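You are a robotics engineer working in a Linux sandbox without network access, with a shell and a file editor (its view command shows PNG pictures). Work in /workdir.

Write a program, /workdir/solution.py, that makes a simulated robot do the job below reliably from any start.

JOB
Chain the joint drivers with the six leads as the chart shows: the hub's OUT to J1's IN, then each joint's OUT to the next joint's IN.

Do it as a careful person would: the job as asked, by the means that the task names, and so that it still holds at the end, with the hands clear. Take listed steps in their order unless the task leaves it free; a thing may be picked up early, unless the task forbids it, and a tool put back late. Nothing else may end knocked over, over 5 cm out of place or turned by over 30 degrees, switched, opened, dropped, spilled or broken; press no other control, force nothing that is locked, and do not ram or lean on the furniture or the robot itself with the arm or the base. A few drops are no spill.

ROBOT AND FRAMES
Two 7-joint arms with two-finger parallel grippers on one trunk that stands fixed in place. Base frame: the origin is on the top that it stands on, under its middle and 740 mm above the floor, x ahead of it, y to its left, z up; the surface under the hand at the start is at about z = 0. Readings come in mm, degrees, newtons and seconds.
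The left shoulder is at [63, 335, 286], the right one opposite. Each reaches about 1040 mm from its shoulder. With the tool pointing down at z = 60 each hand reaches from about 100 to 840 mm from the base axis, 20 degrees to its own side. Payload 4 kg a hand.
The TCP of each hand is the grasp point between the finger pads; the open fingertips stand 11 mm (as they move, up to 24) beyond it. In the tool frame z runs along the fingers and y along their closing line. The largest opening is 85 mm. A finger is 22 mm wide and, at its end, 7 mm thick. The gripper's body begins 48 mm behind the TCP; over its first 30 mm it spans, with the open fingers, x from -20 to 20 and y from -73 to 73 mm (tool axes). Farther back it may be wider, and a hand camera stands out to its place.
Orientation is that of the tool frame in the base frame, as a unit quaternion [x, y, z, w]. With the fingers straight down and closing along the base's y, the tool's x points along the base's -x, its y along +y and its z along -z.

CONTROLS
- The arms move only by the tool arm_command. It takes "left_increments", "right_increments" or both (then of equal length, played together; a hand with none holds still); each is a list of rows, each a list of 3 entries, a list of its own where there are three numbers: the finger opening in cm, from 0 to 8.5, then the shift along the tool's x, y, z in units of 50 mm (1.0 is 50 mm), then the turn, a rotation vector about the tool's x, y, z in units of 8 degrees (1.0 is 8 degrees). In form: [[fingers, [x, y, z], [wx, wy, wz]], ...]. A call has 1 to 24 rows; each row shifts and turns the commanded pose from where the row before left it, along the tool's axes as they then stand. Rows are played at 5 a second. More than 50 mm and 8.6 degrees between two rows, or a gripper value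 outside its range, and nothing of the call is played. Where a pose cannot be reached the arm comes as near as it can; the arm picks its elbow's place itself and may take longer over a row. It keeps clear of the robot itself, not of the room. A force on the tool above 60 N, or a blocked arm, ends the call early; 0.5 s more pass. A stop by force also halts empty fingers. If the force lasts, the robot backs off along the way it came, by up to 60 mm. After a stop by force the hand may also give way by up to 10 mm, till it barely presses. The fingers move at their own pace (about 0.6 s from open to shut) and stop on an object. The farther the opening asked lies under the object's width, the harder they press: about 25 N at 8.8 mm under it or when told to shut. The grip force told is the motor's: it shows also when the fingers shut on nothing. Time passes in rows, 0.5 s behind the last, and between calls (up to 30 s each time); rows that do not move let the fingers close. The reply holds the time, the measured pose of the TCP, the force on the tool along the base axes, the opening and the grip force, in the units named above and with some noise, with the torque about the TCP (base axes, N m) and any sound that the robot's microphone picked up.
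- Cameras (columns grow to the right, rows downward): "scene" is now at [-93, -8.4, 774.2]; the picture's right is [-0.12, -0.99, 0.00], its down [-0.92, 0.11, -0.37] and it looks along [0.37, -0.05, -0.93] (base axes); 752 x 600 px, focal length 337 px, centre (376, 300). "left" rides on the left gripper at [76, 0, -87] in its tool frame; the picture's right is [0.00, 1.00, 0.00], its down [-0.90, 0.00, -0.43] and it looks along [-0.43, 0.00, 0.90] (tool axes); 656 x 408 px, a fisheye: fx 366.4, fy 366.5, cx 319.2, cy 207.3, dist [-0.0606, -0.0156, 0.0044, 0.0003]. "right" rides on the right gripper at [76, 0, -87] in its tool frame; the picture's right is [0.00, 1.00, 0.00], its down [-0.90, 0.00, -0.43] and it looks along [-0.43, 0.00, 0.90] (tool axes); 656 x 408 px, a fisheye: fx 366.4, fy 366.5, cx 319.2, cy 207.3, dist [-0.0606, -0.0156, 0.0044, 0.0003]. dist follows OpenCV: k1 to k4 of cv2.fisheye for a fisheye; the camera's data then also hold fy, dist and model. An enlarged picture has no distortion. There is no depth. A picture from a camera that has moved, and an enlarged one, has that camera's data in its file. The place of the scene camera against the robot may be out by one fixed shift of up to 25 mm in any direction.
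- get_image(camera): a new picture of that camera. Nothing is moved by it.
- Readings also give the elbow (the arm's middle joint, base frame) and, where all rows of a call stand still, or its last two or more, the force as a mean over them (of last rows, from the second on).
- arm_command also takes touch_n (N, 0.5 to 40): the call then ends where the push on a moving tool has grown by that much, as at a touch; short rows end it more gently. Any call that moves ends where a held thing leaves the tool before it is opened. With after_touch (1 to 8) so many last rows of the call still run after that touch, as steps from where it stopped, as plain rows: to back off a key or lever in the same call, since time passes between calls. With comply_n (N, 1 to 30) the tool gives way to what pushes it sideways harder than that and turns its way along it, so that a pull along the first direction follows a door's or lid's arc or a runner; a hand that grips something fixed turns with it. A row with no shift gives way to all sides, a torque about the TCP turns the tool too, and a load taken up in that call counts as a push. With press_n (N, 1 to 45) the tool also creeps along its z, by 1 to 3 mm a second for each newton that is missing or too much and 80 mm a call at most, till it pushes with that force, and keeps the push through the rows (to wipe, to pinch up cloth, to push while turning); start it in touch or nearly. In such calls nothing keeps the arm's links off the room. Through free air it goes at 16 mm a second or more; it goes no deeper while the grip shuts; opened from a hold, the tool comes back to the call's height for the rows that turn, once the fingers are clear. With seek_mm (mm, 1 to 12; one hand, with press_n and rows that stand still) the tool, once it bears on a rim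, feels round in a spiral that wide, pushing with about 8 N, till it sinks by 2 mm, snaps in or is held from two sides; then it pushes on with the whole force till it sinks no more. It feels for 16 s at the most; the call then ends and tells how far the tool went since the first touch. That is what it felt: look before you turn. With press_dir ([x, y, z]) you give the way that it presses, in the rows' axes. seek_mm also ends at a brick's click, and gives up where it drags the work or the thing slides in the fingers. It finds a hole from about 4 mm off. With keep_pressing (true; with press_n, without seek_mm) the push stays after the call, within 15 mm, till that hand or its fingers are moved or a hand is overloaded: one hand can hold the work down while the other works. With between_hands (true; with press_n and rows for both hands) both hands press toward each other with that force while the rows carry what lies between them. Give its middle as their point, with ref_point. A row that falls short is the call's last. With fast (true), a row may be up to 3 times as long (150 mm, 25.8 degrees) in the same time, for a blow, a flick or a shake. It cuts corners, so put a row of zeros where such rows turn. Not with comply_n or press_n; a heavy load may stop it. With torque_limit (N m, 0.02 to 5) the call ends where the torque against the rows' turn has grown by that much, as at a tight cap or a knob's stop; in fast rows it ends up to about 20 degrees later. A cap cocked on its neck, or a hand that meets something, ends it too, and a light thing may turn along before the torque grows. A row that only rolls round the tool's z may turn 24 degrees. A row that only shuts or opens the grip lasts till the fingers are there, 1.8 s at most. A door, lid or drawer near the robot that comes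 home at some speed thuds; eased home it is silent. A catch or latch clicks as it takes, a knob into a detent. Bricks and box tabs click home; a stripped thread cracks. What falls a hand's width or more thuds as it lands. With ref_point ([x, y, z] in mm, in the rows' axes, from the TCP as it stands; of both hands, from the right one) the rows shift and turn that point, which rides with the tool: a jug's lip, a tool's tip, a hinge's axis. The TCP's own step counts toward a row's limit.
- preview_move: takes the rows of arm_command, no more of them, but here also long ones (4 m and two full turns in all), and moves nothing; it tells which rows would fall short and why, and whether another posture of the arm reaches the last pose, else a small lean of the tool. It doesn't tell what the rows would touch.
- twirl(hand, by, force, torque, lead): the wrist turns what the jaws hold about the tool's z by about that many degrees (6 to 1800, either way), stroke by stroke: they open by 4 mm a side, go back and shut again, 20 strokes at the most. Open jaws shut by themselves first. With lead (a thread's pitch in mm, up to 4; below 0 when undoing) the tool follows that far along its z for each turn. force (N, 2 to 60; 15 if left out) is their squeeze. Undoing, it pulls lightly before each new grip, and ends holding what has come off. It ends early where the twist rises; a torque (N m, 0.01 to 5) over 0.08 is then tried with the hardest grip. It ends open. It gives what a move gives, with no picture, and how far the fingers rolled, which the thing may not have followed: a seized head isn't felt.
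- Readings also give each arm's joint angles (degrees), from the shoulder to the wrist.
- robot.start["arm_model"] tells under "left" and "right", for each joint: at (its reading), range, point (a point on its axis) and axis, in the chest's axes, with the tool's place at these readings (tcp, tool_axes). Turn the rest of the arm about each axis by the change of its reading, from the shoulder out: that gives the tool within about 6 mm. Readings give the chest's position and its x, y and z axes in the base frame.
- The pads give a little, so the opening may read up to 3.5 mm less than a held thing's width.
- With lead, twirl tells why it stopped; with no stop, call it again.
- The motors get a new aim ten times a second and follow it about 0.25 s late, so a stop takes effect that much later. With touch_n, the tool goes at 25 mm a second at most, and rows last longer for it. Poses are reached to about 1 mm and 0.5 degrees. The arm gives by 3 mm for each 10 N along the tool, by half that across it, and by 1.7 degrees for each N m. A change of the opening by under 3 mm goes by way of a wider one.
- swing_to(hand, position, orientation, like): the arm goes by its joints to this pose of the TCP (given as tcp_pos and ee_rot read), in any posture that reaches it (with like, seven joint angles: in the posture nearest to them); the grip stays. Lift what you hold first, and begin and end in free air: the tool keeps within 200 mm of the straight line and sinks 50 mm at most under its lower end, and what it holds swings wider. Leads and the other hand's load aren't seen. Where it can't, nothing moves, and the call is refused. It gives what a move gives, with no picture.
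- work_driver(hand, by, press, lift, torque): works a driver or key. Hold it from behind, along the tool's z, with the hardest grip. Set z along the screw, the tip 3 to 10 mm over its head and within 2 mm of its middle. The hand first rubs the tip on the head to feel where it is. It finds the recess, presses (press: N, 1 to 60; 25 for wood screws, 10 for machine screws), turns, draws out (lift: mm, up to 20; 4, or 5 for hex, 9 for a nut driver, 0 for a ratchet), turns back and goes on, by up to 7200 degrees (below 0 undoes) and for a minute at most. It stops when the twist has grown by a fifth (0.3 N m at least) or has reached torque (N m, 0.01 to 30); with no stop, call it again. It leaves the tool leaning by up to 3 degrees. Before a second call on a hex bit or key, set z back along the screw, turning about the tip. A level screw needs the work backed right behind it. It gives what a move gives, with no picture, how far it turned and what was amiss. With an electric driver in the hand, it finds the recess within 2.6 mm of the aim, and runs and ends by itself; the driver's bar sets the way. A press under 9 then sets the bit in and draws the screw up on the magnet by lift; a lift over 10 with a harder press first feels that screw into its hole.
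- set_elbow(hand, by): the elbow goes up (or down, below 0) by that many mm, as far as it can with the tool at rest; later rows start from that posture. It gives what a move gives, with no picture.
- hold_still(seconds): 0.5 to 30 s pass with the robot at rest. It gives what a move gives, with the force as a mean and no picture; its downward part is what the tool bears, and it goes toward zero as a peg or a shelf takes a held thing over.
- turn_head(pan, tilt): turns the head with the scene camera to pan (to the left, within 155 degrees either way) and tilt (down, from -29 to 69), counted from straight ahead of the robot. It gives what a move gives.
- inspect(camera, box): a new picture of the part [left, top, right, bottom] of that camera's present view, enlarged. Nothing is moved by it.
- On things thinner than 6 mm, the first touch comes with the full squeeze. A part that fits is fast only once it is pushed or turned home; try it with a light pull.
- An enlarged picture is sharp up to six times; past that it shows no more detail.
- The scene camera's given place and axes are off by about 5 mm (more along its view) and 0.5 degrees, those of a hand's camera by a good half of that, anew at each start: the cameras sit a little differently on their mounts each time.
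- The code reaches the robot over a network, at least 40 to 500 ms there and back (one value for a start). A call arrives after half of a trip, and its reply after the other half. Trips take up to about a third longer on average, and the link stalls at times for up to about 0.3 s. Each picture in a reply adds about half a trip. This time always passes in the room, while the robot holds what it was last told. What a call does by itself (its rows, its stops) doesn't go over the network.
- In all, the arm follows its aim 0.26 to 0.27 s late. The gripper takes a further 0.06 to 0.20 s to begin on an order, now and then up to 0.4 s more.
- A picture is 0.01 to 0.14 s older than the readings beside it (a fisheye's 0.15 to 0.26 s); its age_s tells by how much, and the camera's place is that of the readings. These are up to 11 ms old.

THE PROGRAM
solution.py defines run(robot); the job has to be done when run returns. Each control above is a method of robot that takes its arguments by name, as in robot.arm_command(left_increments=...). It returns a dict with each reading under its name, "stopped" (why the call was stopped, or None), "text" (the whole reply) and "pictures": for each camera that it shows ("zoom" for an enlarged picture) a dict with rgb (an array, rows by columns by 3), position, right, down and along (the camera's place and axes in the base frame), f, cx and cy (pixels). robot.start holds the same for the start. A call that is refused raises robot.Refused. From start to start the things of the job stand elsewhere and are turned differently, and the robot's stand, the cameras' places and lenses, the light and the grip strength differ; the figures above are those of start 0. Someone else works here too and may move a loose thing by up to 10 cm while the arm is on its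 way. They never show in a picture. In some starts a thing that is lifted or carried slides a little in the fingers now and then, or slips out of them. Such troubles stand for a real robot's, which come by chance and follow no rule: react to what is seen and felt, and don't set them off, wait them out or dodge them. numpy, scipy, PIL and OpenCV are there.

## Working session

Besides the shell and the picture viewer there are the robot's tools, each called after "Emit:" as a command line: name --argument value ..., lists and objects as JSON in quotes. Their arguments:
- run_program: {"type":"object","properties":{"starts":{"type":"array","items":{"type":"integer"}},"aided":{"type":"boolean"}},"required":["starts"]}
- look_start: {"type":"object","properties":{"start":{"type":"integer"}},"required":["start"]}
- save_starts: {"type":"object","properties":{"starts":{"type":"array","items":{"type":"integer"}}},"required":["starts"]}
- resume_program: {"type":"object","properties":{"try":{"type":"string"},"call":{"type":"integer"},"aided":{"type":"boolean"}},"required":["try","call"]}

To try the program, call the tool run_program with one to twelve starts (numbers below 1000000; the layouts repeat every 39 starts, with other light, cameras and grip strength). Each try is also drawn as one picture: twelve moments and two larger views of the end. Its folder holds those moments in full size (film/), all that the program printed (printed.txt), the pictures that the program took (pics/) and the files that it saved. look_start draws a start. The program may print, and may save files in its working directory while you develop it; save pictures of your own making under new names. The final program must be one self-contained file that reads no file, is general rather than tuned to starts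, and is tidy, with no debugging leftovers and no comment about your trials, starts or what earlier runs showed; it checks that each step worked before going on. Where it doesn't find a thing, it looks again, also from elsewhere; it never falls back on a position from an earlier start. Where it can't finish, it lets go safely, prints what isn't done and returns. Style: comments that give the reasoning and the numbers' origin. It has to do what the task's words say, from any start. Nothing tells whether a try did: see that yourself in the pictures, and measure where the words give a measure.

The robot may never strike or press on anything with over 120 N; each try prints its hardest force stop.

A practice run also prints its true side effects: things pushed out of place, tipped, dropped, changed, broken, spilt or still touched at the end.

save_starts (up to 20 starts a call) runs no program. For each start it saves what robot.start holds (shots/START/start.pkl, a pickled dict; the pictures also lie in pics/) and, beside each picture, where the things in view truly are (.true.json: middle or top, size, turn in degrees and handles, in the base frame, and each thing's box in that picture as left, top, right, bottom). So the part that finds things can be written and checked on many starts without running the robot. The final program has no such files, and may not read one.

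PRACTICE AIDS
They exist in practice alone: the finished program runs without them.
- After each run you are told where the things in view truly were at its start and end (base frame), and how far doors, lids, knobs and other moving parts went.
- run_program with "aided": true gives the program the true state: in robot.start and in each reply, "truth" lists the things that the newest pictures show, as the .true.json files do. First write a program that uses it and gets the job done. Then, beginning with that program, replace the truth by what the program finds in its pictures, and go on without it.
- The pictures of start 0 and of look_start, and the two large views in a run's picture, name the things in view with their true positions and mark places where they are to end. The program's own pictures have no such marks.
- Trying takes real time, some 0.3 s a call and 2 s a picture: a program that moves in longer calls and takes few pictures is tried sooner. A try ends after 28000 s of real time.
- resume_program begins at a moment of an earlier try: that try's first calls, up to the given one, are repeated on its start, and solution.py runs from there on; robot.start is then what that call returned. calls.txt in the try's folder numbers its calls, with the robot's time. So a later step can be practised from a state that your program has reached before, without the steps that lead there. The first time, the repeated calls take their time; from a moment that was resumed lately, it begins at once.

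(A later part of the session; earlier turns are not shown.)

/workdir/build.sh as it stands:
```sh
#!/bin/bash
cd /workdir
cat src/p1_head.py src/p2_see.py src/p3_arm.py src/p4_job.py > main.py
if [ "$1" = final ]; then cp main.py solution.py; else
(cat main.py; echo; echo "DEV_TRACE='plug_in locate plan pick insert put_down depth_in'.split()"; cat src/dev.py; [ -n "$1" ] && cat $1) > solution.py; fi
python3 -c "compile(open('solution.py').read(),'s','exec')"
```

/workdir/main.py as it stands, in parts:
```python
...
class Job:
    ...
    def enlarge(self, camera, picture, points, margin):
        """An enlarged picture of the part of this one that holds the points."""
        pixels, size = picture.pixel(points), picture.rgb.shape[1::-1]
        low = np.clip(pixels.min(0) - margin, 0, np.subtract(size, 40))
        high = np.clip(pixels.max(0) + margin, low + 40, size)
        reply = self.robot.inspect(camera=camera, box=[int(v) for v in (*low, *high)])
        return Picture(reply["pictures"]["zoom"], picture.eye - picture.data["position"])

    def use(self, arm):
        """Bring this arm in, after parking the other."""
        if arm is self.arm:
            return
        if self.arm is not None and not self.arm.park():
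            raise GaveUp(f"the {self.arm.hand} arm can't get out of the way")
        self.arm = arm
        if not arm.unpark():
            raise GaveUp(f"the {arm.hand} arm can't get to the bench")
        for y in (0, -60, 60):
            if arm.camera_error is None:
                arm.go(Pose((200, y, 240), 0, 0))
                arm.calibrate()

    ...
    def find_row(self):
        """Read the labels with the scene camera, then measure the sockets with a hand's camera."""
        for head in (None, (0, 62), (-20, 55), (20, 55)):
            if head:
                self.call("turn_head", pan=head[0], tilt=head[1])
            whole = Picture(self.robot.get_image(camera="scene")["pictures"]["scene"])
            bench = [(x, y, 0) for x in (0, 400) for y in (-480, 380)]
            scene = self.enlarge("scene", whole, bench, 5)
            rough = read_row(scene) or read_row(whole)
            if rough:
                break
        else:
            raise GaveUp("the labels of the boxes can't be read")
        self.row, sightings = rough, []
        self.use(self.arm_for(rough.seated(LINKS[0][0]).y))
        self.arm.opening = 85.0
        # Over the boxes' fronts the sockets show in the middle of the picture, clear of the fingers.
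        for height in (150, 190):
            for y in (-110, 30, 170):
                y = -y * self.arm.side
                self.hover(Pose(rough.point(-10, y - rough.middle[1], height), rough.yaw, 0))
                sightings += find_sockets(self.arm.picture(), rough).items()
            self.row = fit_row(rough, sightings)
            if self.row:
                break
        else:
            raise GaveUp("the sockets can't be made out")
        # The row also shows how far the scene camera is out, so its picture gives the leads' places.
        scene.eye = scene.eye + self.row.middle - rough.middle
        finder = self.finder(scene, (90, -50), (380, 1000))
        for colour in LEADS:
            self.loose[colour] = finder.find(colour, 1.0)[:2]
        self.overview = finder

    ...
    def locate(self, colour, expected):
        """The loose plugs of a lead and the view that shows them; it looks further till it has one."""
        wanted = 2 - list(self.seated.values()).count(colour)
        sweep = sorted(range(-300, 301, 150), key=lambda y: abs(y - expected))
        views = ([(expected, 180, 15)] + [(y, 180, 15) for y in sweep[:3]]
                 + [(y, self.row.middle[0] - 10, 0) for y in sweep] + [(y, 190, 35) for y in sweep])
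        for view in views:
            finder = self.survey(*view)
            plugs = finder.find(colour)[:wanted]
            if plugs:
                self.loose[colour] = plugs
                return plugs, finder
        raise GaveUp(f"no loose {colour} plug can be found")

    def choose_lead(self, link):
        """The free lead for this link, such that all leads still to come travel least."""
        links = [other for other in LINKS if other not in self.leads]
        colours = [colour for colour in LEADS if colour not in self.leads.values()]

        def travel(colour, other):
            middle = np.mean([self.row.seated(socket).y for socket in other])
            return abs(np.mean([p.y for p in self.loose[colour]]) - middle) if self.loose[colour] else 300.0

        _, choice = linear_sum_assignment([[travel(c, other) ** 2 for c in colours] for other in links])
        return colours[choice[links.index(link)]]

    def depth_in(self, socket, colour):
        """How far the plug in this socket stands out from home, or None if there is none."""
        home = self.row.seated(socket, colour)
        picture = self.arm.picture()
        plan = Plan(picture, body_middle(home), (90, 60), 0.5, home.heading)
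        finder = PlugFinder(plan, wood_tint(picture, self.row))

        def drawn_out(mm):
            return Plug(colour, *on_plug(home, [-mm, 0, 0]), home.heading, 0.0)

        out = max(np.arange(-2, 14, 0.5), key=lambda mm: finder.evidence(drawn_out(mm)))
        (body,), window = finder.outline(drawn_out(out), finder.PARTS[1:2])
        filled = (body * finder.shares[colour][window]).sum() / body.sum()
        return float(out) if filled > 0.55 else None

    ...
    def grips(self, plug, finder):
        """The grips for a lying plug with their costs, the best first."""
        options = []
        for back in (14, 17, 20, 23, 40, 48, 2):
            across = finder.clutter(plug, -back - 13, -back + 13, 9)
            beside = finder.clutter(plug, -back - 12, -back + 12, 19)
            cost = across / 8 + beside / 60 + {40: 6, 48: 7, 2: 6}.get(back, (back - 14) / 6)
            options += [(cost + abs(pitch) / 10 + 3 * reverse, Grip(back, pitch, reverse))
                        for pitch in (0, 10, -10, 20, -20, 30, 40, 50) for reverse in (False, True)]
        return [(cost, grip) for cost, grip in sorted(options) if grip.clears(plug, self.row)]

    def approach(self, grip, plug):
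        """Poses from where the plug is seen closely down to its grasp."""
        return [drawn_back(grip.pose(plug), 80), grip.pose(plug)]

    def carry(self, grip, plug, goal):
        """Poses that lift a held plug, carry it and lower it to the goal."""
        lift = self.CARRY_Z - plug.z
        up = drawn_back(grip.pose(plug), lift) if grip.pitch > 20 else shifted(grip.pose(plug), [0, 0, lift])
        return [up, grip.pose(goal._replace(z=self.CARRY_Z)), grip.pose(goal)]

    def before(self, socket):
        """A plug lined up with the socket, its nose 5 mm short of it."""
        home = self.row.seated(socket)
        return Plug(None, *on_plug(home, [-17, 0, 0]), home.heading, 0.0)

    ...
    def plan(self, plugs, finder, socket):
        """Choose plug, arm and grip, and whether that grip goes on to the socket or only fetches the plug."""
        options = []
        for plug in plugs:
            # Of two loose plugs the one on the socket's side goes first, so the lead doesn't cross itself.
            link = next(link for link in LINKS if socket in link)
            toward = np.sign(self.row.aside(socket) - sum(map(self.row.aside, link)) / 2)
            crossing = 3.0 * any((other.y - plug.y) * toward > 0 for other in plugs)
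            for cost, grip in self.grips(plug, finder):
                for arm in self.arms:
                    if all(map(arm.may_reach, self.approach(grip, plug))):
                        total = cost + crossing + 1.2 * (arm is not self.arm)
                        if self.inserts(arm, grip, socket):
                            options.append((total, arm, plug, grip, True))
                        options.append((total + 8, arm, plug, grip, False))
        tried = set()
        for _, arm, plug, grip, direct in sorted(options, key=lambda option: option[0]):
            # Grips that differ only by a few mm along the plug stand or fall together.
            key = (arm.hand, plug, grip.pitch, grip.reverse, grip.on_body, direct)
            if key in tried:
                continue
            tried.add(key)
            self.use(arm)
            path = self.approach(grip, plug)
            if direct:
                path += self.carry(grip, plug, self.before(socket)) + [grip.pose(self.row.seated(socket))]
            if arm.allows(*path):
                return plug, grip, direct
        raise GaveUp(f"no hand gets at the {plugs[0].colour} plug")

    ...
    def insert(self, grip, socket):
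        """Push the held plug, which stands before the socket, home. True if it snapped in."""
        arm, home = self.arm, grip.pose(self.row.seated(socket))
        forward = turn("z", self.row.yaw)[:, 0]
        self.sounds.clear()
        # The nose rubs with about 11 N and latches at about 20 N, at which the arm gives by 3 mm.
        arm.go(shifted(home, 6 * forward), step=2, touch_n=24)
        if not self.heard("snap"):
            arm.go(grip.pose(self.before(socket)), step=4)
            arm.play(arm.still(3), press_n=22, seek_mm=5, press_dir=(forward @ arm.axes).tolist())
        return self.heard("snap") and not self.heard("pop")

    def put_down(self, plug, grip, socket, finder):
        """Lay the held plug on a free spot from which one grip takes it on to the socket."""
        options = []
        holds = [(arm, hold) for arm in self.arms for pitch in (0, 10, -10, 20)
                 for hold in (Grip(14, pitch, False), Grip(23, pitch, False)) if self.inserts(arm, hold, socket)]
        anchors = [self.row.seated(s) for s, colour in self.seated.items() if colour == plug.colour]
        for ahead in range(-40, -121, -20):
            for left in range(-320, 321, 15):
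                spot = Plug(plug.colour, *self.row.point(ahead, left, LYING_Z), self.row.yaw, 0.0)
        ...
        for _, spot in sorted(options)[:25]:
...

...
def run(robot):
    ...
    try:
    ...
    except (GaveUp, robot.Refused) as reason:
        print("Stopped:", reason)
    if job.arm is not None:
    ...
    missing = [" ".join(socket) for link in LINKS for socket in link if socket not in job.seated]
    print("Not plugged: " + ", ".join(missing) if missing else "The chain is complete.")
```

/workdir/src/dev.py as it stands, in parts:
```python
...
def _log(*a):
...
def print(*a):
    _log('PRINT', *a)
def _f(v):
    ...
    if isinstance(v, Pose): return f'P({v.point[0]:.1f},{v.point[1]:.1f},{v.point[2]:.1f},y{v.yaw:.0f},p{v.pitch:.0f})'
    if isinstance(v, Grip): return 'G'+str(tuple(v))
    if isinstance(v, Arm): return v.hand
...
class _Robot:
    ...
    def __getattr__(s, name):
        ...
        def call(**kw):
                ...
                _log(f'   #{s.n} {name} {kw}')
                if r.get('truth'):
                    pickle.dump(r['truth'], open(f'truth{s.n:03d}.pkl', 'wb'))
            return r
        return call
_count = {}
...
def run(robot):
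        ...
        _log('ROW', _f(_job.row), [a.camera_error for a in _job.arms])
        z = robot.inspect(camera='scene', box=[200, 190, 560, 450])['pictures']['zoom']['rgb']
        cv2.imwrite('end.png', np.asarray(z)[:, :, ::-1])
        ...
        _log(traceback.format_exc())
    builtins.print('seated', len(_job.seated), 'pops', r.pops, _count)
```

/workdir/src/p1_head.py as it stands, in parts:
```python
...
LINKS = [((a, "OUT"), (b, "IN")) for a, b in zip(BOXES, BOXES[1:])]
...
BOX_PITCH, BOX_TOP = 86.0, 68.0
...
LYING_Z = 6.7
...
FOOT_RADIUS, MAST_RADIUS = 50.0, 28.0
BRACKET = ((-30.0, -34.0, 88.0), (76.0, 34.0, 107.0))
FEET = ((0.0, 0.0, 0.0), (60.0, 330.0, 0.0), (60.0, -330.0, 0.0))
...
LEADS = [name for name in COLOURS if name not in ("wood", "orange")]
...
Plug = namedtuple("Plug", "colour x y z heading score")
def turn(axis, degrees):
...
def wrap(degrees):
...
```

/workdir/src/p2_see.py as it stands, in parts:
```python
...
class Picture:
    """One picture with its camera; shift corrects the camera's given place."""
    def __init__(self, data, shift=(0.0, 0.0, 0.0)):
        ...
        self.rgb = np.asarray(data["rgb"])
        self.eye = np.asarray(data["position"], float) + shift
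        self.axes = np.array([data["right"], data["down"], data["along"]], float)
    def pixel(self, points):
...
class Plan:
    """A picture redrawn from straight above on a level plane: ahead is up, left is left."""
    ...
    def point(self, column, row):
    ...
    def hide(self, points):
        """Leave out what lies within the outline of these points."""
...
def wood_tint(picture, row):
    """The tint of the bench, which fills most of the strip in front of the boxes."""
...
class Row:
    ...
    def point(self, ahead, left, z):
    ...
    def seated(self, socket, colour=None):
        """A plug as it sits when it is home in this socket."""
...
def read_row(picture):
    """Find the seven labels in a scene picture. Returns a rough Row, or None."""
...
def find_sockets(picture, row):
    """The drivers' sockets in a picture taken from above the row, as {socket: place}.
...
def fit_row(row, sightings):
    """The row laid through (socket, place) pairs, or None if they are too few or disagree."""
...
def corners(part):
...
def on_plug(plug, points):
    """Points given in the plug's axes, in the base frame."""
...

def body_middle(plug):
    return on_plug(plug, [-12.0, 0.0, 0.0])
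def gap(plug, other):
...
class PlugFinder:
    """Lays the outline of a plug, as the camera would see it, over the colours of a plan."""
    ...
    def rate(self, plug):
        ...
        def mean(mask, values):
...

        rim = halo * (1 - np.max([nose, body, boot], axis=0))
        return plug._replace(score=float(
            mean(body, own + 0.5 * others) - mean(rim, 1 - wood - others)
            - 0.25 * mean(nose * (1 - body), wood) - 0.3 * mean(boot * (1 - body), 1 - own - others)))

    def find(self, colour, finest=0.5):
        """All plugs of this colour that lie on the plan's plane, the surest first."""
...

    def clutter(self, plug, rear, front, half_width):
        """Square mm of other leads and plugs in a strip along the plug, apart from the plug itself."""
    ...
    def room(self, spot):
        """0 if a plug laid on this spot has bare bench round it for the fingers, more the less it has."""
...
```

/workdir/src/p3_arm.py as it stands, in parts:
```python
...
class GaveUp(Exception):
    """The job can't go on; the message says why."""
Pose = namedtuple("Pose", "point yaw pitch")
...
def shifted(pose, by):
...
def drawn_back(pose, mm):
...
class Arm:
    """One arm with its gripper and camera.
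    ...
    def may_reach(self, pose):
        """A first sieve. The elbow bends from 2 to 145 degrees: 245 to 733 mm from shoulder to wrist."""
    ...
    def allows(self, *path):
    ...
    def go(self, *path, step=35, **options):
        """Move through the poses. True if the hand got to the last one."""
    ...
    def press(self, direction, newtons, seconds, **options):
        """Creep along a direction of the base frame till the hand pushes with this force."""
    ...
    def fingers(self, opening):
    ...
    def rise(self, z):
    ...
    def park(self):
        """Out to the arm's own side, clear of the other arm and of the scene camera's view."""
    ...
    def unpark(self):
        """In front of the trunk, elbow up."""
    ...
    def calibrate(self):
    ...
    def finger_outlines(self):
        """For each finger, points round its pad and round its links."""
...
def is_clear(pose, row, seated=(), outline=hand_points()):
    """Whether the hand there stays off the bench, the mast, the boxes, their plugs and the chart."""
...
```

View /workdir/tmp/m.png

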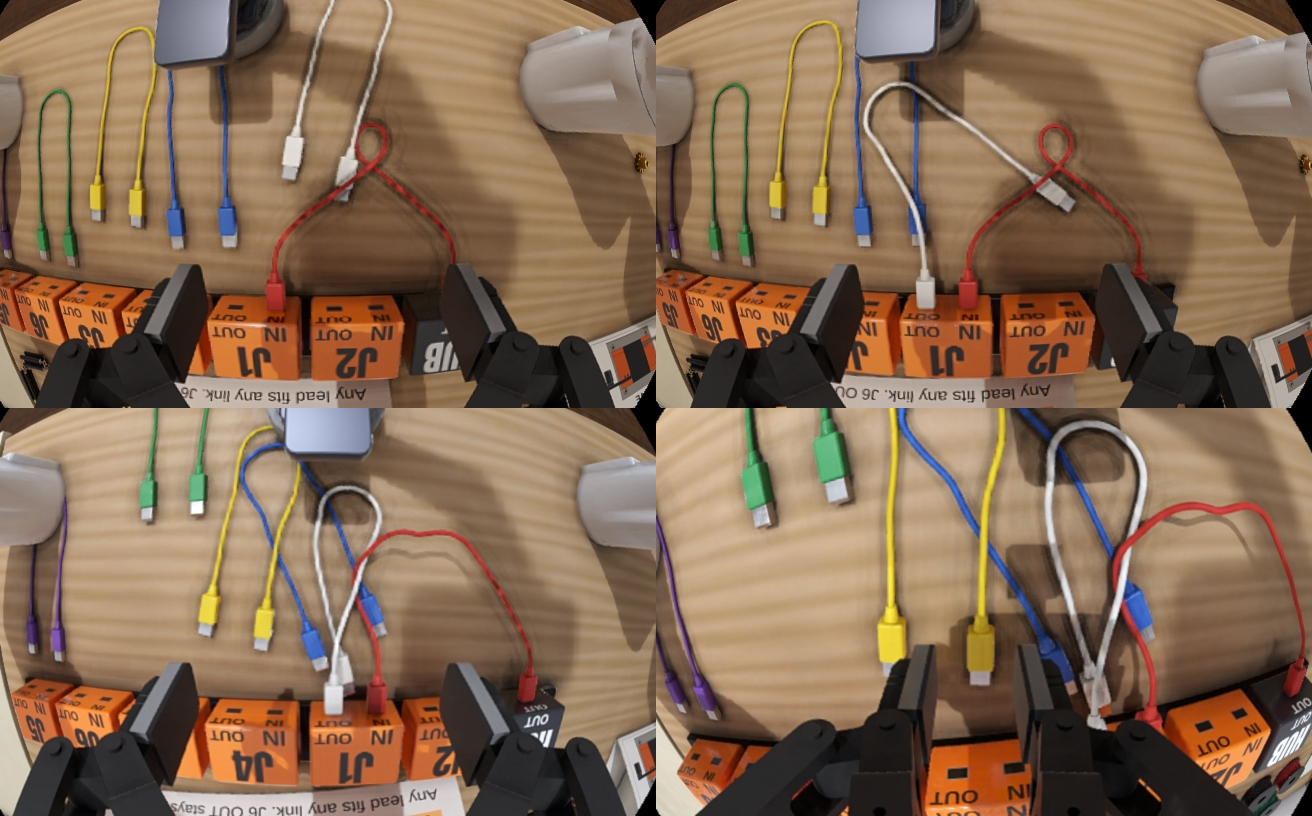

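```bash
cd /workdir && python3 - <<'EOF'
p='src/p2_see.py'; s=open(p).read()
s=s.replace('''        rim = halo * (1 - np.max([nose, body, boot], axis=0))
        return plug._replace(score=float(
            mean(body, own + 0.5 * others) - mean(rim, 1 - wood - others)
''','''        # A cable across the body hides a quarter of it at most, so most of it has to show the colour.
        rim = halo * (1 - np.max([nose, body, boot], axis=0))
        return plug._replace(score=float(
            mean(body, own) * (1 + mean(body, others)) - mean(rim, 1 - wood - others)
''')
s=s.replace('''    def clutter(self, plug''','''    def proud(self, home):
        """How far a plug stands out from its home in a socket, or None if it isn't there."""
        def fit(mm):
            masks, window = self.outline(drawn_out(home, mm), self.PARTS[1:3])
            mask = np.max(masks, axis=0)
            return (mask * self.shares[home.colour][window]).sum() / mask.sum()

        out = max(np.arange(-3, 14, 0.5), key=fit)
        return float(out) if fit(out) > 0.55 else None

    def clutter(self, plug''')
s=s.replace('''def body_middle(plug):''','''def drawn_out(plug, mm):
    x, y, _ = on_plug(plug, [-mm, 0.0, 0.0])
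    return plug._replace(x=x, y=y)


def body_middle(plug):''')
open(p,'w').write(s)
EOF
cat > src/p4_job.py <<'EOF'
# ---------------------------------------------------------------------------- the job

# One way to handle a plug. If it isn't direct, the plug is only laid down where it is handier.
Move = namedtuple("Move", "cost arm plug socket grip direct")


class Job:
    # Loose plugs travel with their axis this high: over the seated ones and their cables.
    CARRY_Z = 72.0
    # Wide enough to pass a plug with 3.5 mm to spare, narrow enough to fit between two sockets' plugs.
    OPENING = 22.0

    def __init__(self, robot):
        self.robot, self.readings = robot, robot.start
        self.arms = [Arm(self, "right"), Arm(self, "left")]
        self.arm = None         # the arm at work; the other one is parked
        self.row = None
        self.loose = {colour: [] for colour in LEADS}   # the loose plugs as last seen
        self.seated = {}        # socket: colour of the plug that is home in it
        self.leads = {}         # link: colour of its lead
        self.misses = []        # (plug, grip) of the grasps that failed
        self.sounds = []

    def call(self, control, **arguments):
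        self.readings = getattr(self.robot, control)(**arguments)
        self.sounds += [line for line in self.readings["text"].splitlines() if line.startswith("heard")]
        return self.readings

    def heard(self, sound):
        """Whether that sound has come since it was last asked for."""
        count = len(self.sounds)
        self.sounds = [line for line in self.sounds if sound not in line]
        return len(self.sounds) < count

    def enlarge(self, camera, picture, points, margin):
        """An enlarged picture of the part of this one that holds the points."""
        pixels, size = picture.pixel(points), picture.rgb.shape[1::-1]
        low = np.clip(pixels.min(0) - margin, 0, np.subtract(size, 40))
        high = np.clip(pixels.max(0) + margin, low + 40, size)
        reply = self.robot.inspect(camera=camera, box=[int(v) for v in (*low, *high)])
        return Picture(reply["pictures"]["zoom"], picture.eye - picture.data["position"])

    def use(self, arm):
        """Bring this arm in, after parking the other."""
        if arm is self.arm:
            return
        if self.arm is not None and not self.arm.park():
            raise GaveUp(f"the {self.arm.hand} arm can't get out of the way")
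        self.arm = arm
        if not arm.unpark():
            raise GaveUp(f"the {arm.hand} arm can't get to the bench")
        for y in (0, -60, 60):
            if arm.camera_error is None:
                arm.go(Pose((200, y, 240), 0, 0))
                arm.calibrate()

    def look_from(self, pose):
        """A picture from a pose high over the bench. Each arm works best across the trunk."""
        x, y, z = pose.point
        if self.arm is None or y * self.arm.side > 200:
            self.use(self.arms[0] if y > 0 else self.arms[1])
        arm = self.arm
        pose = pose._replace(point=(x, arm.side * np.clip(y * arm.side, -280, 130), z))
        arm.rise(120)
        if not arm.allows(pose):
            arm.rise(300)
            arm.unpark()
        arm.opening = 85.0
        arm.go(pose)
        return arm.picture()

    def look_at_row(self, aside, height=150):
        """Over the boxes' fronts the sockets show in the middle of the picture, clear of the fingers."""
        return self.look_from(Pose(self.row.point(-10, aside, height), self.row.yaw, 0))

    # ------------------------------------------------------------------ finding things

    def read_labels(self):
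        """The rough row and the scene picture that it was read from."""
        for head in (None, (0, 62), (-20, 55), (20, 55)):
            if head:
                self.call("turn_head", pan=head[0], tilt=head[1])
            whole = Picture(self.robot.get_image(camera="scene")["pictures"]["scene"])
            scene = self.enlarge("scene", whole, [(x, y, 0) for x in (0, 400) for y in (-480, 380)], 5)
            rough = read_row(scene) or read_row(whole)
            if rough:
                return rough, scene
        raise GaveUp("the labels of the boxes can't be read")

    def measure_row(self):
        """Measure the free sockets with a hand's camera."""
        self.use(self.arm or self.arms[0])
        sightings = []
        for height in (150, 190):
            for across in (-110, 30, 170):
                picture = self.look_at_row(-across * self.arm.side - self.row.middle[1], height)
                sightings += [item for item in find_sockets(picture, self.row).items() if item[0] not in self.seated]
            row = fit_row(self.row, sightings)
            if row:
                return row
        return None

    def find_things(self):
        self.row, scene = self.read_labels()
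        row = self.measure_row()
        if row is None:
            raise GaveUp("the sockets can't be made out")
        # The row also shows how far the scene camera is out, so its picture gives the leads' places.
        scene.eye, self.row = scene.eye + row.middle - self.row.middle, row
        finder = self.finder(scene, (90, -50), (380, 1000))
        for colour in LEADS:
            self.loose[colour] = finder.find(colour, 1.0)[:2]

    def finder(self, picture, middle, size, step=1.0):
        """A PlugFinder for the bench, blind to the boxes, the seated plugs and the robot itself."""
        plan = Plan(picture, (*middle, LYING_Z), size, step)
        plan.hide([self.row.point(x, y, z) for x in (0, 65) for y in (-320, 320) for z in (0, BOX_TOP)])
        for socket in self.seated:
            plan.hide(on_plug(self.row.seated(socket), corners((-30, 0, 9, 9, 7, 7))))
        ring = FOOT_RADIUS * np.array([turn("z", angle)[:, 0] for angle in range(0, 360, 30)])
        for foot in FEET:
            plan.hide(np.vstack([foot + ring, foot + ring + (0, 0, 30)]))
        if picture.eye[2] > BRACKET[1][2] + 30:
            plan.hide([(x, y, z) for x, _, _ in BRACKET for _, y, _ in BRACKET for _, _, z in BRACKET])
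        if picture.eye[2] < 600:
            for outline in self.arm.finger_outlines():
                plan.hide(outline)
        return PlugFinder(plan, wood_tint(picture, self.row))

    def locate(self, link):
        """The loose plugs of a link's lead and the view that shows them; it looks further till it has one."""
        colour = self.leads[link]
        wanted = sum(socket not in self.seated for socket in link)
        expected = np.mean([p.y for p in self.loose[colour] or map(self.row.seated, link)])
        sweep = sorted(range(-300, 301, 150), key=lambda y: abs(y - expected))
        # Leant by 15 degrees the camera looks nearly straight down; by 35 it looks back past the mast.
        views = ([(180, y, 15) for y in (expected, *sweep[:3])]
                 + [(self.row.middle[0] - 10, y, 0) for y in sweep] + [(190, y, 35) for y in sweep])
        for x, y, pitch in views:
            picture = self.look_from(Pose((x, y, 220), 0, pitch))
            finder = self.finder(picture, (110, y), (380, 560))
            plugs = finder.find(colour)[:wanted]
            if plugs:
                self.loose[colour] = plugs
                return plugs, finder
        raise GaveUp(f"no loose {colour} plug can be found")

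    def choose_lead(self, link):
        """The free lead for this link, such that all leads still to come travel least."""
        links = [other for other in LINKS if other not in self.leads]
        colours = [colour for colour in LEADS if colour not in self.leads.values()]

        def travel(colour, other):
            middle = np.mean([self.row.seated(socket).y for socket in other])
            return abs(np.mean([p.y for p in self.loose[colour]]) - middle) if self.loose[colour] else 300.0

        _, choice = linear_sum_assignment([[travel(c, other) ** 2 for c in colours] for other in links])
        return colours[choice[links.index(link)]]

    def proud(self, picture, socket, colour):
        """How far the plug in this socket stands out from home, or None if there is none."""
        home = self.row.seated(socket, colour)
        plan = Plan(picture, body_middle(home), (90, 60), 0.5, home.heading)
        return PlugFinder(plan, wood_tint(picture, self.row)).proud(home)

    # ------------------------------------------------------------------ planning a move

    def grips(self, plug, finder):
        """The grips for a lying plug with their costs, the best first."""
        options = []
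        for back in (14, 17, 20, 23, 40, 48, 2):
            across = finder.clutter(plug, -back - 13, -back + 13, 9)
            beside = finder.clutter(plug, -back - 12, -back + 12, 19)
            cost = across / 8 + beside / 60 + {40: 6, 48: 7, 2: 6}.get(back, (back - 14) / 6)
            for grip in (Grip(back, pitch, reverse) for pitch in (0, 10, -10, 20, -20, 30, 40, 50)
                         for reverse in (False, True)):
                missed = sum(4 * (abs(old.back - back) < 7) + 2 * (old[1:] == grip[1:])
                             for other, old in self.misses if gap(other, plug) < 10)
                options.append((cost + abs(grip.pitch) / 10 + 3 * grip.reverse + missed, grip))
        return [(cost, grip) for cost, grip in sorted(options)
                if all(is_clear(pose, self.row, self.seated) for pose in self.approach(grip, plug))]

    def approach(self, grip, plug):
        """Poses from where the plug is seen closely down to its grasp."""
        return [drawn_back(grip.pose(plug), mm) for mm in (80, 40, 0)]

    def carry(self, grip, plug, goal):
        """Poses that lift a held plug, carry it and lower it to the goal."""
        lift = self.CARRY_Z - plug.z
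        up = drawn_back(grip.pose(plug), lift) if grip.pitch > 20 else shifted(grip.pose(plug), [0, 0, lift])
        return [up, grip.pose(goal._replace(z=self.CARRY_Z)), grip.pose(goal)]

    def before(self, socket):
        """A plug lined up with the socket, its nose 5 mm short of it."""
        return drawn_out(self.row.seated(socket), 17)

    def inserts(self, arm, grip, socket):
        """Whether this grip suits the push into the socket; the nose jams if it leans."""
        poses = [grip.pose(self.before(socket)), grip.pose(self.row.seated(socket))]
        return grip.on_body and all(arm.may_reach(pose) and is_clear(pose, self.row) for pose in poses)

    def pairings(self, plugs, link):
        """(plug, socket, cost). Left goes to left, so that the lead doesn't twist into a loop."""
        sockets = sorted((s for s in link if s not in self.seated), key=self.row.aside)
        if len(plugs) < len(sockets):
            sockets = [min(sockets, key=lambda s: abs(self.row.seated(s).y - plugs[0].y))]
        if len(plugs) == 1:
            return [(plugs[0], sockets[0], 0.0)]
        # Better the end whose move spreads the lead than the one that is pushed across the other.
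        return [(plug, socket, max(0.0, outward * (plug.y - self.row.seated(socket).y)) / 25)
                for plug, socket, outward in zip(sorted(plugs, key=lambda p: p.y), sockets, (-1, 1))]

    def plan(self, plugs, finder, link):
        """The cheapest move that the robot can make."""
        moves = []
        for plug, socket, extra in self.pairings(plugs, link):
            for cost, grip in self.grips(plug, finder):
                for arm in self.arms:
                    if all(map(arm.may_reach, self.approach(grip, plug))):
                        moves.append(Move(cost + extra + 8, arm, plug, socket, grip, False))
                        if self.inserts(arm, grip, socket):
                            moves.append(Move(cost + extra, arm, plug, socket, grip, True))
        while moves:
            move = min(moves, key=lambda m: m.cost + 2.5 * (m.arm is not self.arm))
            _, arm, plug, socket, grip, direct = move
            self.use(arm)
            path = self.approach(grip, plug)
            if not arm.allows(*path):
                direct = None
            elif not direct or arm.allows(*path, *self.carry(grip, plug, self.before(socket)),
                                          grip.pose(self.row.seated(socket))):
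                return move
            # Grips that differ only by a few mm along the plug stand or fall together.
            moves = [m for m in moves if (m.arm, m.plug, m.grip[1:], m.grip.on_body) != (arm, plug, grip[1:], grip.on_body)
                     or (direct and not m.direct)]
        raise GaveUp(f"no hand gets at the {plugs[0].colour} plug")

    # ------------------------------------------------------------------ handling a plug

    def pick(self, move):
        """Look at the plug from close by and grip it. Returns the move as gripped, or None."""
        _, arm, plug, socket, grip, direct = move
        arm.opening = self.OPENING
        if not arm.go(self.approach(grip, plug)[0]):
            return None
        finder = self.finder(arm.picture(), body_middle(plug)[:2], (150, 150), 0.5)
        near = [p for p in finder.find(plug.colour, 0.25)
                if gap(p, plug) < 15 and abs(wrap(p.heading - plug.heading)) < 25]
        if not near:
            return None
        plug = near[0]
        grip = next((g for _, g in self.grips(plug, finder) if g[1:] == grip[1:] and g.on_body == grip.on_body
                     and (not direct or self.inserts(arm, g, socket))), grip)
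        pose = grip.pose(plug)
        arm.go(drawn_back(pose, 35))
        if not arm.go(pose, step=5, touch_n=6) and arm.point[2] > pose.point[2] + 3:
            return None
        arm.fingers(0.0)
        if not (13.9 < arm.width < 16.5 if grip.back < 25 else 1.0 < arm.width < 10):
            return None
        if finder.clutter(plug, -grip.back, 14, 9) > 15:
            # A cable lies over the nose. It would ride along, so the plug is first drawn out from under it.
            plug = drawn_out(plug, grip.back + 12)._replace(z=LYING_Z + 3)
            arm.go(grip.pose(plug), step=5, touch_n=6)
        return move._replace(plug=plug, grip=grip)

    def let_go(self):
        """Open just wide enough to clear the plug, and draw back."""
        self.arm.fingers(self.OPENING)
        pose = self.arm.pose
        self.arm.go(drawn_back(pose, 15), drawn_back(pose, 80), step=15)

    def insert(self, grip, socket):
        """Push the held plug, which stands before the socket, home. True if it snapped in."""
        arm, forward = self.arm, turn("z", self.row.yaw)[:, 0]
        self.heard("snap")
        # The nose rubs with about 11 N and latches below 20 N. If it misses, the hand feels for the hole.
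        for options in ({}, {"seek_mm": 4}, {"seek_mm": 8}):
            arm.go(grip.pose(self.before(socket)), step=4)
            arm.press(forward, 22, 2.4, **options)
            if self.heard("snap"):
                return True
        arm.go(grip.pose(self.before(socket)), step=4)
        return False

    def put_down(self, move, finder):
        """Lay the held plug on a free spot from which one grip takes it on to the socket."""
        _, arm, plug, socket, grip, _ = move
        options = []
        holds = [(other, hold) for other in self.arms for pitch in (0, 10, -10, 20)
                 for hold in (Grip(14, pitch, False), Grip(23, pitch, False)) if self.inserts(other, hold, socket)]
        anchors = [self.row.seated(s) for s, colour in self.seated.items() if colour == plug.colour]
        for ahead in range(-40, -121, -20):
            for left in range(-320, 321, 15):
                spot = Plug(plug.colour, *self.row.point(ahead, left, LYING_Z), self.row.yaw, 0.0)
                leans = [abs(hold.pitch) for other, hold in holds
                         if all(map(other.may_reach, self.approach(hold, spot)))]
                # The cable between the boots is about 300 mm long.
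                if (leans and spot.x > 135 and arm.may_reach(grip.pose(spot))
                        and is_clear(grip.pose(spot), self.row, self.seated)
                        and all(gap(spot, anchor) < 230 for anchor in anchors)):
                    options.append((finder.room(spot) + gap(spot, plug) / 60 + min(leans) / 10, spot))
        for _, spot in sorted(options)[:25]:
            path = self.carry(grip, plug, spot._replace(z=LYING_Z + 12))
            if arm.allows(*path):
                arm.go(*path, step=25)
                break
        else:
            spot = plug._replace(z=LYING_Z)
        arm.go(grip.pose(spot._replace(z=LYING_Z + 1)), step=4, touch_n=5)
        self.let_go()
        self.loose[plug.colour] = [spot]

    def plug_in(self, link):
        """One attempt to get one more end of this link's lead into its socket."""
        plugs, finder = self.locate(link)
        planned = self.plan(plugs, finder, link)
        move = self.pick(planned)
        if move is None:
            self.misses.append((planned.plug, planned.grip))
            return self.let_go()
        if not move.direct:
            return self.put_down(move, finder)
        _, arm, plug, socket, grip, _ = move
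        before = self.before(socket)._replace(colour=plug.colour)
        if not arm.go(*self.carry(grip, plug, before), step=20) or arm.width < 10:
            return self.let_go()
        if not self.insert(grip, socket):
            self.put_down(move._replace(plug=before), finder)
            self.row = self.measure_row() or self.row
            return None
        self.let_go()
        self.seated[socket] = plug.colour
        # The lead's other plug has been dragged along by part of the way.
        self.loose[plug.colour] = [p._replace(y=p.y + (before.y - plug.y) / 3) for p in plugs if p is not planned.plug]
        return self.check([socket])

    def push_home(self, socket, out):
        """Grip a plug that stands out of its socket by so many mm and press it in."""
        plug = drawn_out(self.row.seated(socket), out)
        for arm in sorted(self.arms, key=lambda a: a is not self.arm):
            for grip in (Grip(back, pitch, False) for pitch in (0, 10, -10, 20) for back in (14, 23)):
                if self.inserts(arm, grip, socket):
                    self.use(arm)
                    arm.opening = self.OPENING
                    if arm.allows(*self.approach(grip, plug)):
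                        arm.go(*self.approach(grip, plug)[:2])
                        arm.go(grip.pose(plug), step=5, touch_n=6)
                        arm.fingers(0.0)
                        arm.press(turn("z", self.row.yaw)[:, 0], 22, 2.0)
                        return self.let_go()
        return None

    def check(self, sockets):
        """Look at these seated plugs; press in one that stands out and strike off one that is gone."""
        picture, middle = None, np.inf
        for socket in sorted(sockets, key=self.row.aside):
            aside, colour = self.row.aside(socket), self.seated[socket]
            if abs(aside - middle) > 60:
                middle = aside + (50 if len(sockets) > 1 else 0)
                picture = self.look_at_row(middle)
            out = self.proud(picture, socket, colour)
            if out is None or out > 2.5:
                out = self.proud(self.look_at_row(aside, 130), socket, colour)
            if out is None:
                del self.seated[socket]
            elif out > 2.5:
                self.push_home(socket, out)

    def open_links(self):
        return [link for link in LINKS if not all(socket in self.seated for socket in link)]

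    def work(self):
        for arm in self.arms[::-1]:
            arm.park()
        self.find_things()
        attempts = dict.fromkeys(LINKS, 0)
        while self.open_links():
            link = self.open_links()[0]
            if link not in self.leads:
                self.leads[link] = self.choose_lead(link)
            attempts[link] += 1
            if attempts[link] > 12:
                raise GaveUp(f"the {self.leads[link]} lead won't go in")
            self.plug_in(link)
            # A plug that is pulled out pops.
            if self.heard("pop") or not self.open_links():
                self.check(list(self.seated))


def run(robot):
    job = Job(robot)
    try:
        job.work()
    except (GaveUp, robot.Refused) as reason:
        print("Stopped:", reason)
    if job.arm is not None:
        job.let_go()
        job.arm.park()
    missing = [" ".join(socket) for link in LINKS for socket in link if socket not in job.seated]
    print("Not plugged: " + ", ".join(missing) if missing else "The chain is complete.")
EOF
python3 - <<'EOF'
p='/workdir/src/dev.py'; s=open(p).read()
s=s.replace("""    if isinstance(v, Grip): return""","""    if isinstance(v, Move): return f'M({v.cost:.1f} {v.arm.hand} {_f(v.plug)} {v.socket} {_f(v.grip)} {v.direct})'
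    if isinstance(v, Grip): return""")
s=s.replace("""                if r.get('truth'):
                    pickle.dump(r['truth'], open(f'truth{s.n:03d}.pkl', 'wb'))
""","")
s=s.replace("builtins.print('seated', len(_job.seated), 'pops', r.pops, _count)","builtins.print('seated', len(_job.seated), 'pops', r.pops, 't', int(r.t), *[f'{k}:{v}' for k, v in _count.items() if k in ('plug_in', 'insert', 'put_down', 'push_home', 'measure_row')], 'miss', len(_job.misses))")
s=s.replace("""    _log('PRINT', *a)""","""    _log('PRINT', *a); builtins.print(*a)""")
open(p,'w').write(s)
p='/workdir/build.sh'; s=open(p).read()
s=s.replace("plug_in locate plan pick insert put_down depth_in","plug_in locate plan pick insert put_down proud push_home measure_row")
open(p,'w').write(s)
EOF
./build.sh
```

```text
(no output)
```

Emit:
run_program --starts '[0,1,25,36]'

```text
start 0: the program ran to its end; ended at 466 s after 266 calls; force stops 0; side effects: none; picture: runs/012_start0/film.png
truly, at the start (base frame, mm): red lead middle [40.0, 149.0, 6.0]; red plug middle [115.0, 219.0, 7.0], turned -66.0 degrees; red plug middle [147.0, 184.0, 7.0], turned -61.0 degrees; white lead middle [47.0, 111.0, 3.0]; white plug middle [157.0, 106.0, 7.0], turned -106.0 degrees; white plug middle [138.0, 59.0, 7.0], turned -99.0 degrees; blue lead middle [95.0, -31.0, 3.0]; blue plug middle [199.0, -1.0, 7.0], turned -88.0 degrees; blue plug middle [201.0, -53.0, 7.0], turned -88.0 degrees; yellow lead middle [74.0, -109.0, 3.0]; yellow plug middle [181.0, -95.0, 7.0], turned -97.0 degrees; yellow plug middle [175.0, -147.0, 7.0], turned -97.0 degrees; green lead middle [122.0, -219.0, 3.0]; green plug middle [228.0, -199.0, 7.0], turned -94.0 degrees; green plug middle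 [225.0, -251.0, 7.0], turned -94.0 degrees; purple lead middle [123.0, -362.0, 3.0]
truly, at the end (base frame, mm): red lead middle [159.0, 121.0, 24.0]; red plug middle [257.0, 198.0, 40.0], turned -90.0 degrees; red plug middle [257.0, 44.0, 40.0], turned -90.0 degrees; white lead middle [156.0, 72.0, 22.0]; white plug middle [257.0, 130.0, 41.0], turned -90.0 degrees; white plug middle [257.0, 9.0, 40.0], turned -92.0 degrees; blue lead middle [169.0, -16.0, 28.0]; blue plug middle [257.0, 94.0, 40.0], turned -90.0 degrees; blue plug middle [257.0, -128.0, 40.0], turned -90.0 degrees; yellow lead middle [157.0, -103.0, 21.0]; yellow plug middle [257.0, -42.0, 40.0], turned -90.0 degrees; yellow plug middle [257.0, -164.0, 40.0], turned -90.0 degrees; green lead middle [169.0, -188.0, 27.0]; green plug middle [257.0, -78.0, 40.0], turned -90.0 degrees; green plug middle [257.0, -300.0, 40.0], turned -90.0 degrees; purple lead middle [123.0, -362.0, 3.0]
Stopped: no hand gets at the purple plug
Not plugged: J5 OUT, J6 IN
seated 10 pops 0 t 465 measure_row:1 insert:10 plug_in:10 miss 0

start 1: the program ran to its end; ended at 511 s after 365 calls; force stops 0; side effects: none; picture: runs/012_start1/film.png
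truly, at the start (base frame, mm): red lead middle [69.0, 183.0, 3.0]; red plug middle [166.0, 230.0, 7.0], turned -78.0 degrees; red plug middle [177.0, 179.0, 7.0], turned -78.0 degrees; white lead middle [21.0, 41.0, 3.0]; white plug middle [106.0, 108.0, 7.0], turned -66.0 degrees; white plug middle [127.0, 60.0, 7.0], turned -66.0 degrees; blue lead middle [105.0, -26.0, 4.0]; blue plug middle [187.0, 38.0, 7.0], turned -71.0 degrees; blue plug middle [217.0, -8.0, 7.0], turned -69.0 degrees; yellow lead middle [89.0, -57.0, 4.0]; yellow plug middle [199.0, -53.0, 7.0], turned -98.0 degrees; yellow plug middle [186.0, -104.0, 7.0], turned -103.0 degrees; green lead middle [-29.0, -141.0, 3.0]; green plug middle [76.0, -113.0, 7.0], turned -89.0 degrees; green plug middle [76.0, -165.0, 7.0], turned -89.0 degrees; purple lead middle [113.0, -314.0, 3.0]
truly, at the end (base frame, mm): red lead middle [159.0, 118.0, 21.0]; red plug middle [256.0, 197.0, 40.0], turned -87.0 degrees; red plug middle [257.0, 44.0, 40.0], turned -90.0 degrees; white lead middle [157.0, 68.0, 20.0]; white plug middle [257.0, 130.0, 40.0], turned -90.0 degrees; white plug middle [255.0, 8.0, 39.0], turned -90.0 degrees; blue lead middle [171.0, -15.0, 19.0]; blue plug middle [257.0, 94.0, 40.0], turned -90.0 degrees; blue plug middle [256.0, -127.0, 39.0], turned -93.0 degrees; yellow lead middle [124.0, -53.0, 4.0]; yellow plug middle [206.0, -122.0, 7.0], turned -137.0 degrees; yellow plug middle [191.0, -130.0, 7.0], turned -125.0 degrees; green lead middle [-29.0, -141.0, 3.0]; green plug middle [76.0, -114.0, 7.0], turned -89.0 degrees; green plug middle [76.0, -165.0, 7.0], turned -89.0 degrees; purple lead middle [113.0, -314.0, 3.0]
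Stopped: the yellow lead won't go in
Not plugged: J3 OUT, J4 IN, J4 OUT, J5 IN, J5 OUT, J6 IN
seated 6 pops 0 t 511 measure_row:1 insert:6 plug_in:20 miss 14

start 25: the program ran to its end; ended at 441 s after 323 calls; force stops 1, the hardest at 61 N; side effects: none; picture: runs/012_start25/film.png
truly, at the start (base frame, mm): red lead middle [56.0, 256.0, 3.0]; red plug middle [160.0, 228.0, 7.0], turned -119.0 degrees; red plug middle [135.0, 182.0, 7.0], turned -119.0 degrees; white lead middle [113.0, 121.0, 3.0]; white plug middle [222.0, 125.0, 7.0], turned -102.0 degrees; white plug middle [211.0, 74.0, 7.0], turned -102.0 degrees; blue lead middle [85.0, -28.0, 3.0]; blue plug middle [189.0, 2.0, 7.0], turned -88.0 degrees; blue plug middle [191.0, -50.0, 7.0], turned -88.0 degrees; yellow lead middle [117.0, -107.0, 3.0]; yellow plug middle [222.0, -82.0, 7.0], turned -90.0 degrees; yellow plug middle [222.0, -134.0, 7.0], turned -90.0 degrees; green lead middle [113.0, -229.0, 3.0]; green plug middle [212.0, -186.0, 7.0], turned -81.0 degrees; green plug middle [220.0, -238.0, 7.0], turned -81.0 degrees; purple lead middle [78.0, -365.0, 3.0]
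truly, at the end (base frame, mm): red lead middle [159.0, 113.0, 25.0]; red plug middle [257.0, 198.0, 40.0], turned -90.0 degrees; red plug middle [257.0, 44.0, 40.0], turned -90.0 degrees; white lead middle [160.0, 85.0, 23.0]; white plug middle [257.0, 130.0, 40.0], turned -90.0 degrees; white plug middle [257.0, 8.0, 40.0], turned -90.0 degrees; blue lead middle [232.0, -28.0, 66.0]; blue plug middle [256.0, 93.0, 40.0], turned -86.0 degrees; blue plug middle [312.0, -43.0, 75.0], turned -39.0 degrees; yellow lead middle [157.0, -103.0, 22.0]; yellow plug middle [257.0, -42.0, 40.0], turned -90.0 degrees; yellow plug middle [257.0, -164.0, 40.0], turned -90.0 degrees; green lead middle [113.0, -229.0, 3.0]; green plug middle [212.0, -186.0, 7.0], turned -81.0 degrees; green plug middle [220.0, -238.0, 7.0], turned -81.0 degrees; purple lead middle [78.0, -365.0, 3.0]
Stopped: no loose blue plug can be found
Not plugged: J3 IN, J4 OUT, J5 IN, J5 OUT, J6 IN
seated 7 pops 1 t 441 measure_row:1 insert:8 plug_in:9 miss 0

start 36: the program ran to its end; ended at 1351 s after 804 calls; force stops 0; side effects: none; picture: runs/012_start36/film.png
truly, at the start (base frame, mm): red lead middle [66.0, 176.0, 3.0]; red plug middle [170.0, 208.0, 7.0], turned -87.0 degrees; red plug middle [173.0, 156.0, 7.0], turned -87.0 degrees; white lead middle [8.0, -13.0, 4.0]; white plug middle [102.0, 43.0, 7.0], turned -74.0 degrees; white plug middle [116.0, -8.0, 7.0], turned -72.0 degrees; blue lead middle [90.0, -26.0, 3.0]; blue plug middle [184.0, 28.0, 7.0], turned -74.0 degrees; blue plug middle [198.0, -22.0, 7.0], turned -74.0 degrees; yellow lead middle [75.0, -128.0, 3.0]; yellow plug middle [179.0, -97.0, 7.0], turned -87.0 degrees; yellow plug middle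 [182.0, -149.0, 7.0], turned -88.0 degrees; green lead middle [13.0, -195.0, 3.0]; green plug middle [117.0, -163.0, 7.0], turned -86.0 degrees; green plug middle [120.0, -214.0, 7.0], turned -87.0 degrees; purple lead middle [74.0, -288.0, 3.0]
truly, at the end (base frame, mm): red lead middle [159.0, 122.0, 19.0]; red plug middle [257.0, 198.0, 40.0], turned -90.0 degrees; red plug middle [257.0, 44.0, 39.0], turned -90.0 degrees; white lead middle [158.0, 71.0, 23.0]; white plug middle [257.0, 130.0, 40.0], turned -88.0 degrees; white plug middle [257.0, 8.0, 40.0], turned -90.0 degrees; blue lead middle [170.0, -17.0, 25.0]; blue plug middle [257.0, 94.0, 40.0], turned -90.0 degrees; blue plug middle [256.0, -127.0, 39.0], turned -93.0 degrees; yellow lead middle [156.0, -104.0, 20.0]; yellow plug middle [257.0, -42.0, 39.0], turned -90.0 degrees; yellow plug middle [257.0, -164.0, 40.0], turned -90.0 degrees; green lead middle [188.0, -181.0, 40.0]; green plug middle [257.0, -78.0, 40.0], turned -90.0 degrees; green plug middle [256.0, -299.0, 41.0], turned -94.0 degrees; purple lead middle [133.0, -222.0, 13.0]
Stopped: the purple lead won't go in
Not plugged: J5 OUT
seated 11 pops 2 t 1350 measure_row:2 insert:14 plug_in:34 put_down:16 miss 5
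```

```bash
cd /workdir && cat > lg.sh <<'EOF'
#!/bin/bash
# lg.sh RUN [from [to]] : the trace without the call lines
grep -n "" runs/$1/dev.log | sed -n "${2:-1},${3:-\$}p" | grep -E "^[0-9]+:(< (plan|pick|insert|locate)|> (put_down|push_home|plug_in)|PRINT|.*(heard|stopped|Trace|REFUSED|force))" | sed -e 's/ q \[[^]]*\]//' | cut -c1-${W:-170}
EOF
chmod +x lg.sh; tail -42 runs/012_start0/dev.log | cut -c1-200; grep "proud" runs/012_*/dev.log | grep "<" | awk '{print $3}' | tr '\n' ' '
```

```text
< pick M(3.5 left gre(214.5,-205.7,10,h16.2,s0.82) ('J4', 'OUT') G(14, -10, False) True)
   #237 t428 arm_c l  [232.3 -76.8  60.5] F [-0.6  0.1  0.2] w 15.1 q [ 72  36  -2 110  20  33  89]  
> insert G(14, -10, False) [J4 OUT]
   #238 t429 arm_c l  [232.3 -77.   60.8] F [ 0.2 -0.2 -0.2] w 15.1 q [ 72  36  -2 110  21  33  89]  
   #239 t432 arm_c l {'press_n': 22} [247.7 -78.   61.8] F [-21.7   1.7   5.4] w 15.1 q [ 68  37  -4 108  20  34  93]  heard: snap
< insert True
   #240 t435 arm_c l  [247.6 -78.1  61.8] F [0.9 0.1 0.4] w 22.0 q [ 68  37  -4 108  20  34  92]  
   #241 t437 arm_c l  [247.6 -76.3 140.8] F [ 0.1  1.3 -0.2] w 22.0 q [ 67  28  -7 105  18  45  95]  
   #242 t439 arm_c l  [235.  -77.2 140.7] F [ 0.4 -0.1  0. ] w 22.0 q [ 67  28  -8 105  18  46  95]  
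   #243 preview l every row is in reach
   #244 t441 arm_c l  [257.9 -77.9 149.1] F [-0.5  0.6 -0.4] w 85.0 q [ 56  30 -12  98   7  52 109]  
   #245 get_image {'camera': 'left'}
> proud _ [J4 OUT] green
< proud 1.0
< plug_in None
> plug_in [[J5 OUT] [J6 IN]]
> locate [[J5 OUT] [J6 IN]]
   #246 preview l every row is in reach
   #247 t445 arm_c l  [ 179.1 -280.6  220.1] F [0.2 0.1 0. ] w 85.0 q [ 66  52 -16  44  -2  88 103]  
   #248 get_image {'camera': 'left'}
< locate [[pur(238.6,-344.9,7,h-4.5,s0.89)] _]
> plan [pur(238.6,-344.9,7,h-4.5,s0.89)] _ [[J5 OUT] [J6 IN]]
   #249 preview l left hand would fall short: row 1, 2, 3 (row 1: the arm would meet the other arm; short by 127.0 mm and 34.0 degrees; no clear posture reaches the last pose from here; it does with t
   #250 preview l left hand would fall short: row 1, 2, 3 (row 1: the arm would meet the other arm; short by 123.0 mm and 24.0 degrees; no clear posture reaches the last pose from here; it does with t
   #251 preview l left hand would fall short: row 1, 2, 3, 4 (row 1: the arm would meet the other arm; short by 49.0 mm and 65.0 degrees; no clear posture reaches the last pose from here; it does with
   #252 preview l left hand would fall short: row 1, 2, 3, 4 (row 1: the arm would meet the other arm; short by 50.0 mm and 68.0 degrees; no clear posture reaches the last pose from here; it does with
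   #253 preview l left hand would fall short: row 1, 2, 3 (row 1: the arm would meet the other arm; short by 122.0 mm and 14.0 degrees; no clear posture reaches the last pose from here; it does with t
   #254 preview l left hand would fall short: row 1, 2, 3 (row 1: the arm would meet the other arm; short by 122.0 mm and 24.0 degrees; no clear posture reaches the last pose from here; it does with t
   #255 preview l left hand would fall short: row 1, 2, 3 (row 1: the arm would meet the other arm; short by 107.0 mm and 5.0 degrees; another posture of the arm reaches the last pose)
   #256 preview l left hand would fall short: row 1, 2, 3 (row 1: the arm would meet the other arm; short by 128.0 mm and 34.0 degrees; no clear posture reaches the last pose from here)
   #257 preview l left hand would fall short: row 1, 2, 3, 4 (row 1: the arm would meet the other arm; short by 55.0 mm and 73.0 degrees; another posture of the arm reaches the last pose)
   #258 preview l left hand would fall short: row 1, 2, 3, 4 (row 1: the arm would meet the other arm; short by 53.0 mm and 72.0 degrees; no clear posture reaches the last pose from here; it does with
   #259 preview l left hand would fall short: row 1, 2, 3, 4 (row 1: the arm would meet the other arm; short by 57.0 mm and 74.0 degrees; another posture of the arm reaches the last pose)
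   #260 preview l left hand would fall short: row 1, 2, 3, 4 (row 1: the arm would meet the other arm; short by 54.0 mm and 72.0 degrees; no clear posture reaches the last pose from here; it does with
PRINT Stopped: no hand gets at the purple plug
   #261 t454 arm_c l  [ 179.2 -280.6  220. ] F [ 1.1 -0.5  1. ] w 22.1 q [ 66  52 -16  44  -2  88 103]  
   #262 t456 arm_c l  [ 199.4 -279.5  296.5] F [-0.3 -0.8  0.3] w 22.1 q [ 67  54 -16  25  -2 105 103]  
   #263 t458 arm_c l  [ 199.4 -280.   331.2] F [ 0.7  0.  -0.1] w 22.1 q [ 69  59 -16   8  -2 117 102]  
   #264 t459 arm_c l  [ 199.5 -279.6  333.7] F [ 0.2 -0.3 -0.4] w 22.1 q [ 69  60 -16   6  -2 119 102]  
   #265 t465 swing l  [329.  600.2 380.2] F [-0.1  0.  -0.4] w 22.1 q [-44   9   2  83   0  88 136]  
PRINT Not plugged: J5 OUT, J6 IN
ROW Row([267.2 -59.7   0. ],0.04) [array([ 0.6, -2.6,  0.3]), array([0.4, 3.1, 0.2])]
1.0 -0.5 1.0 1.0 1.5 1.0 0.5 0.5 1.5 1.0 0.5 -0.5 1.0 0.5 1.5 1.5 1.0 -1.0 1.0 1.0 2.0 1.5 0.5 0.5 0.5 None None 1.0 1.0 0.5 2.0 1.0 -0.5 1.0 -0.5 1.0 0.5 1.5 0.5 None None 0.0 0.5 -3.0 0.5 1.0 1.5 1.5 1.5 1.0 None None 1.0 2.0 1.5 1.5 1.5 1.5 1.0 1.0 -2.0 1.5 1.0 
```

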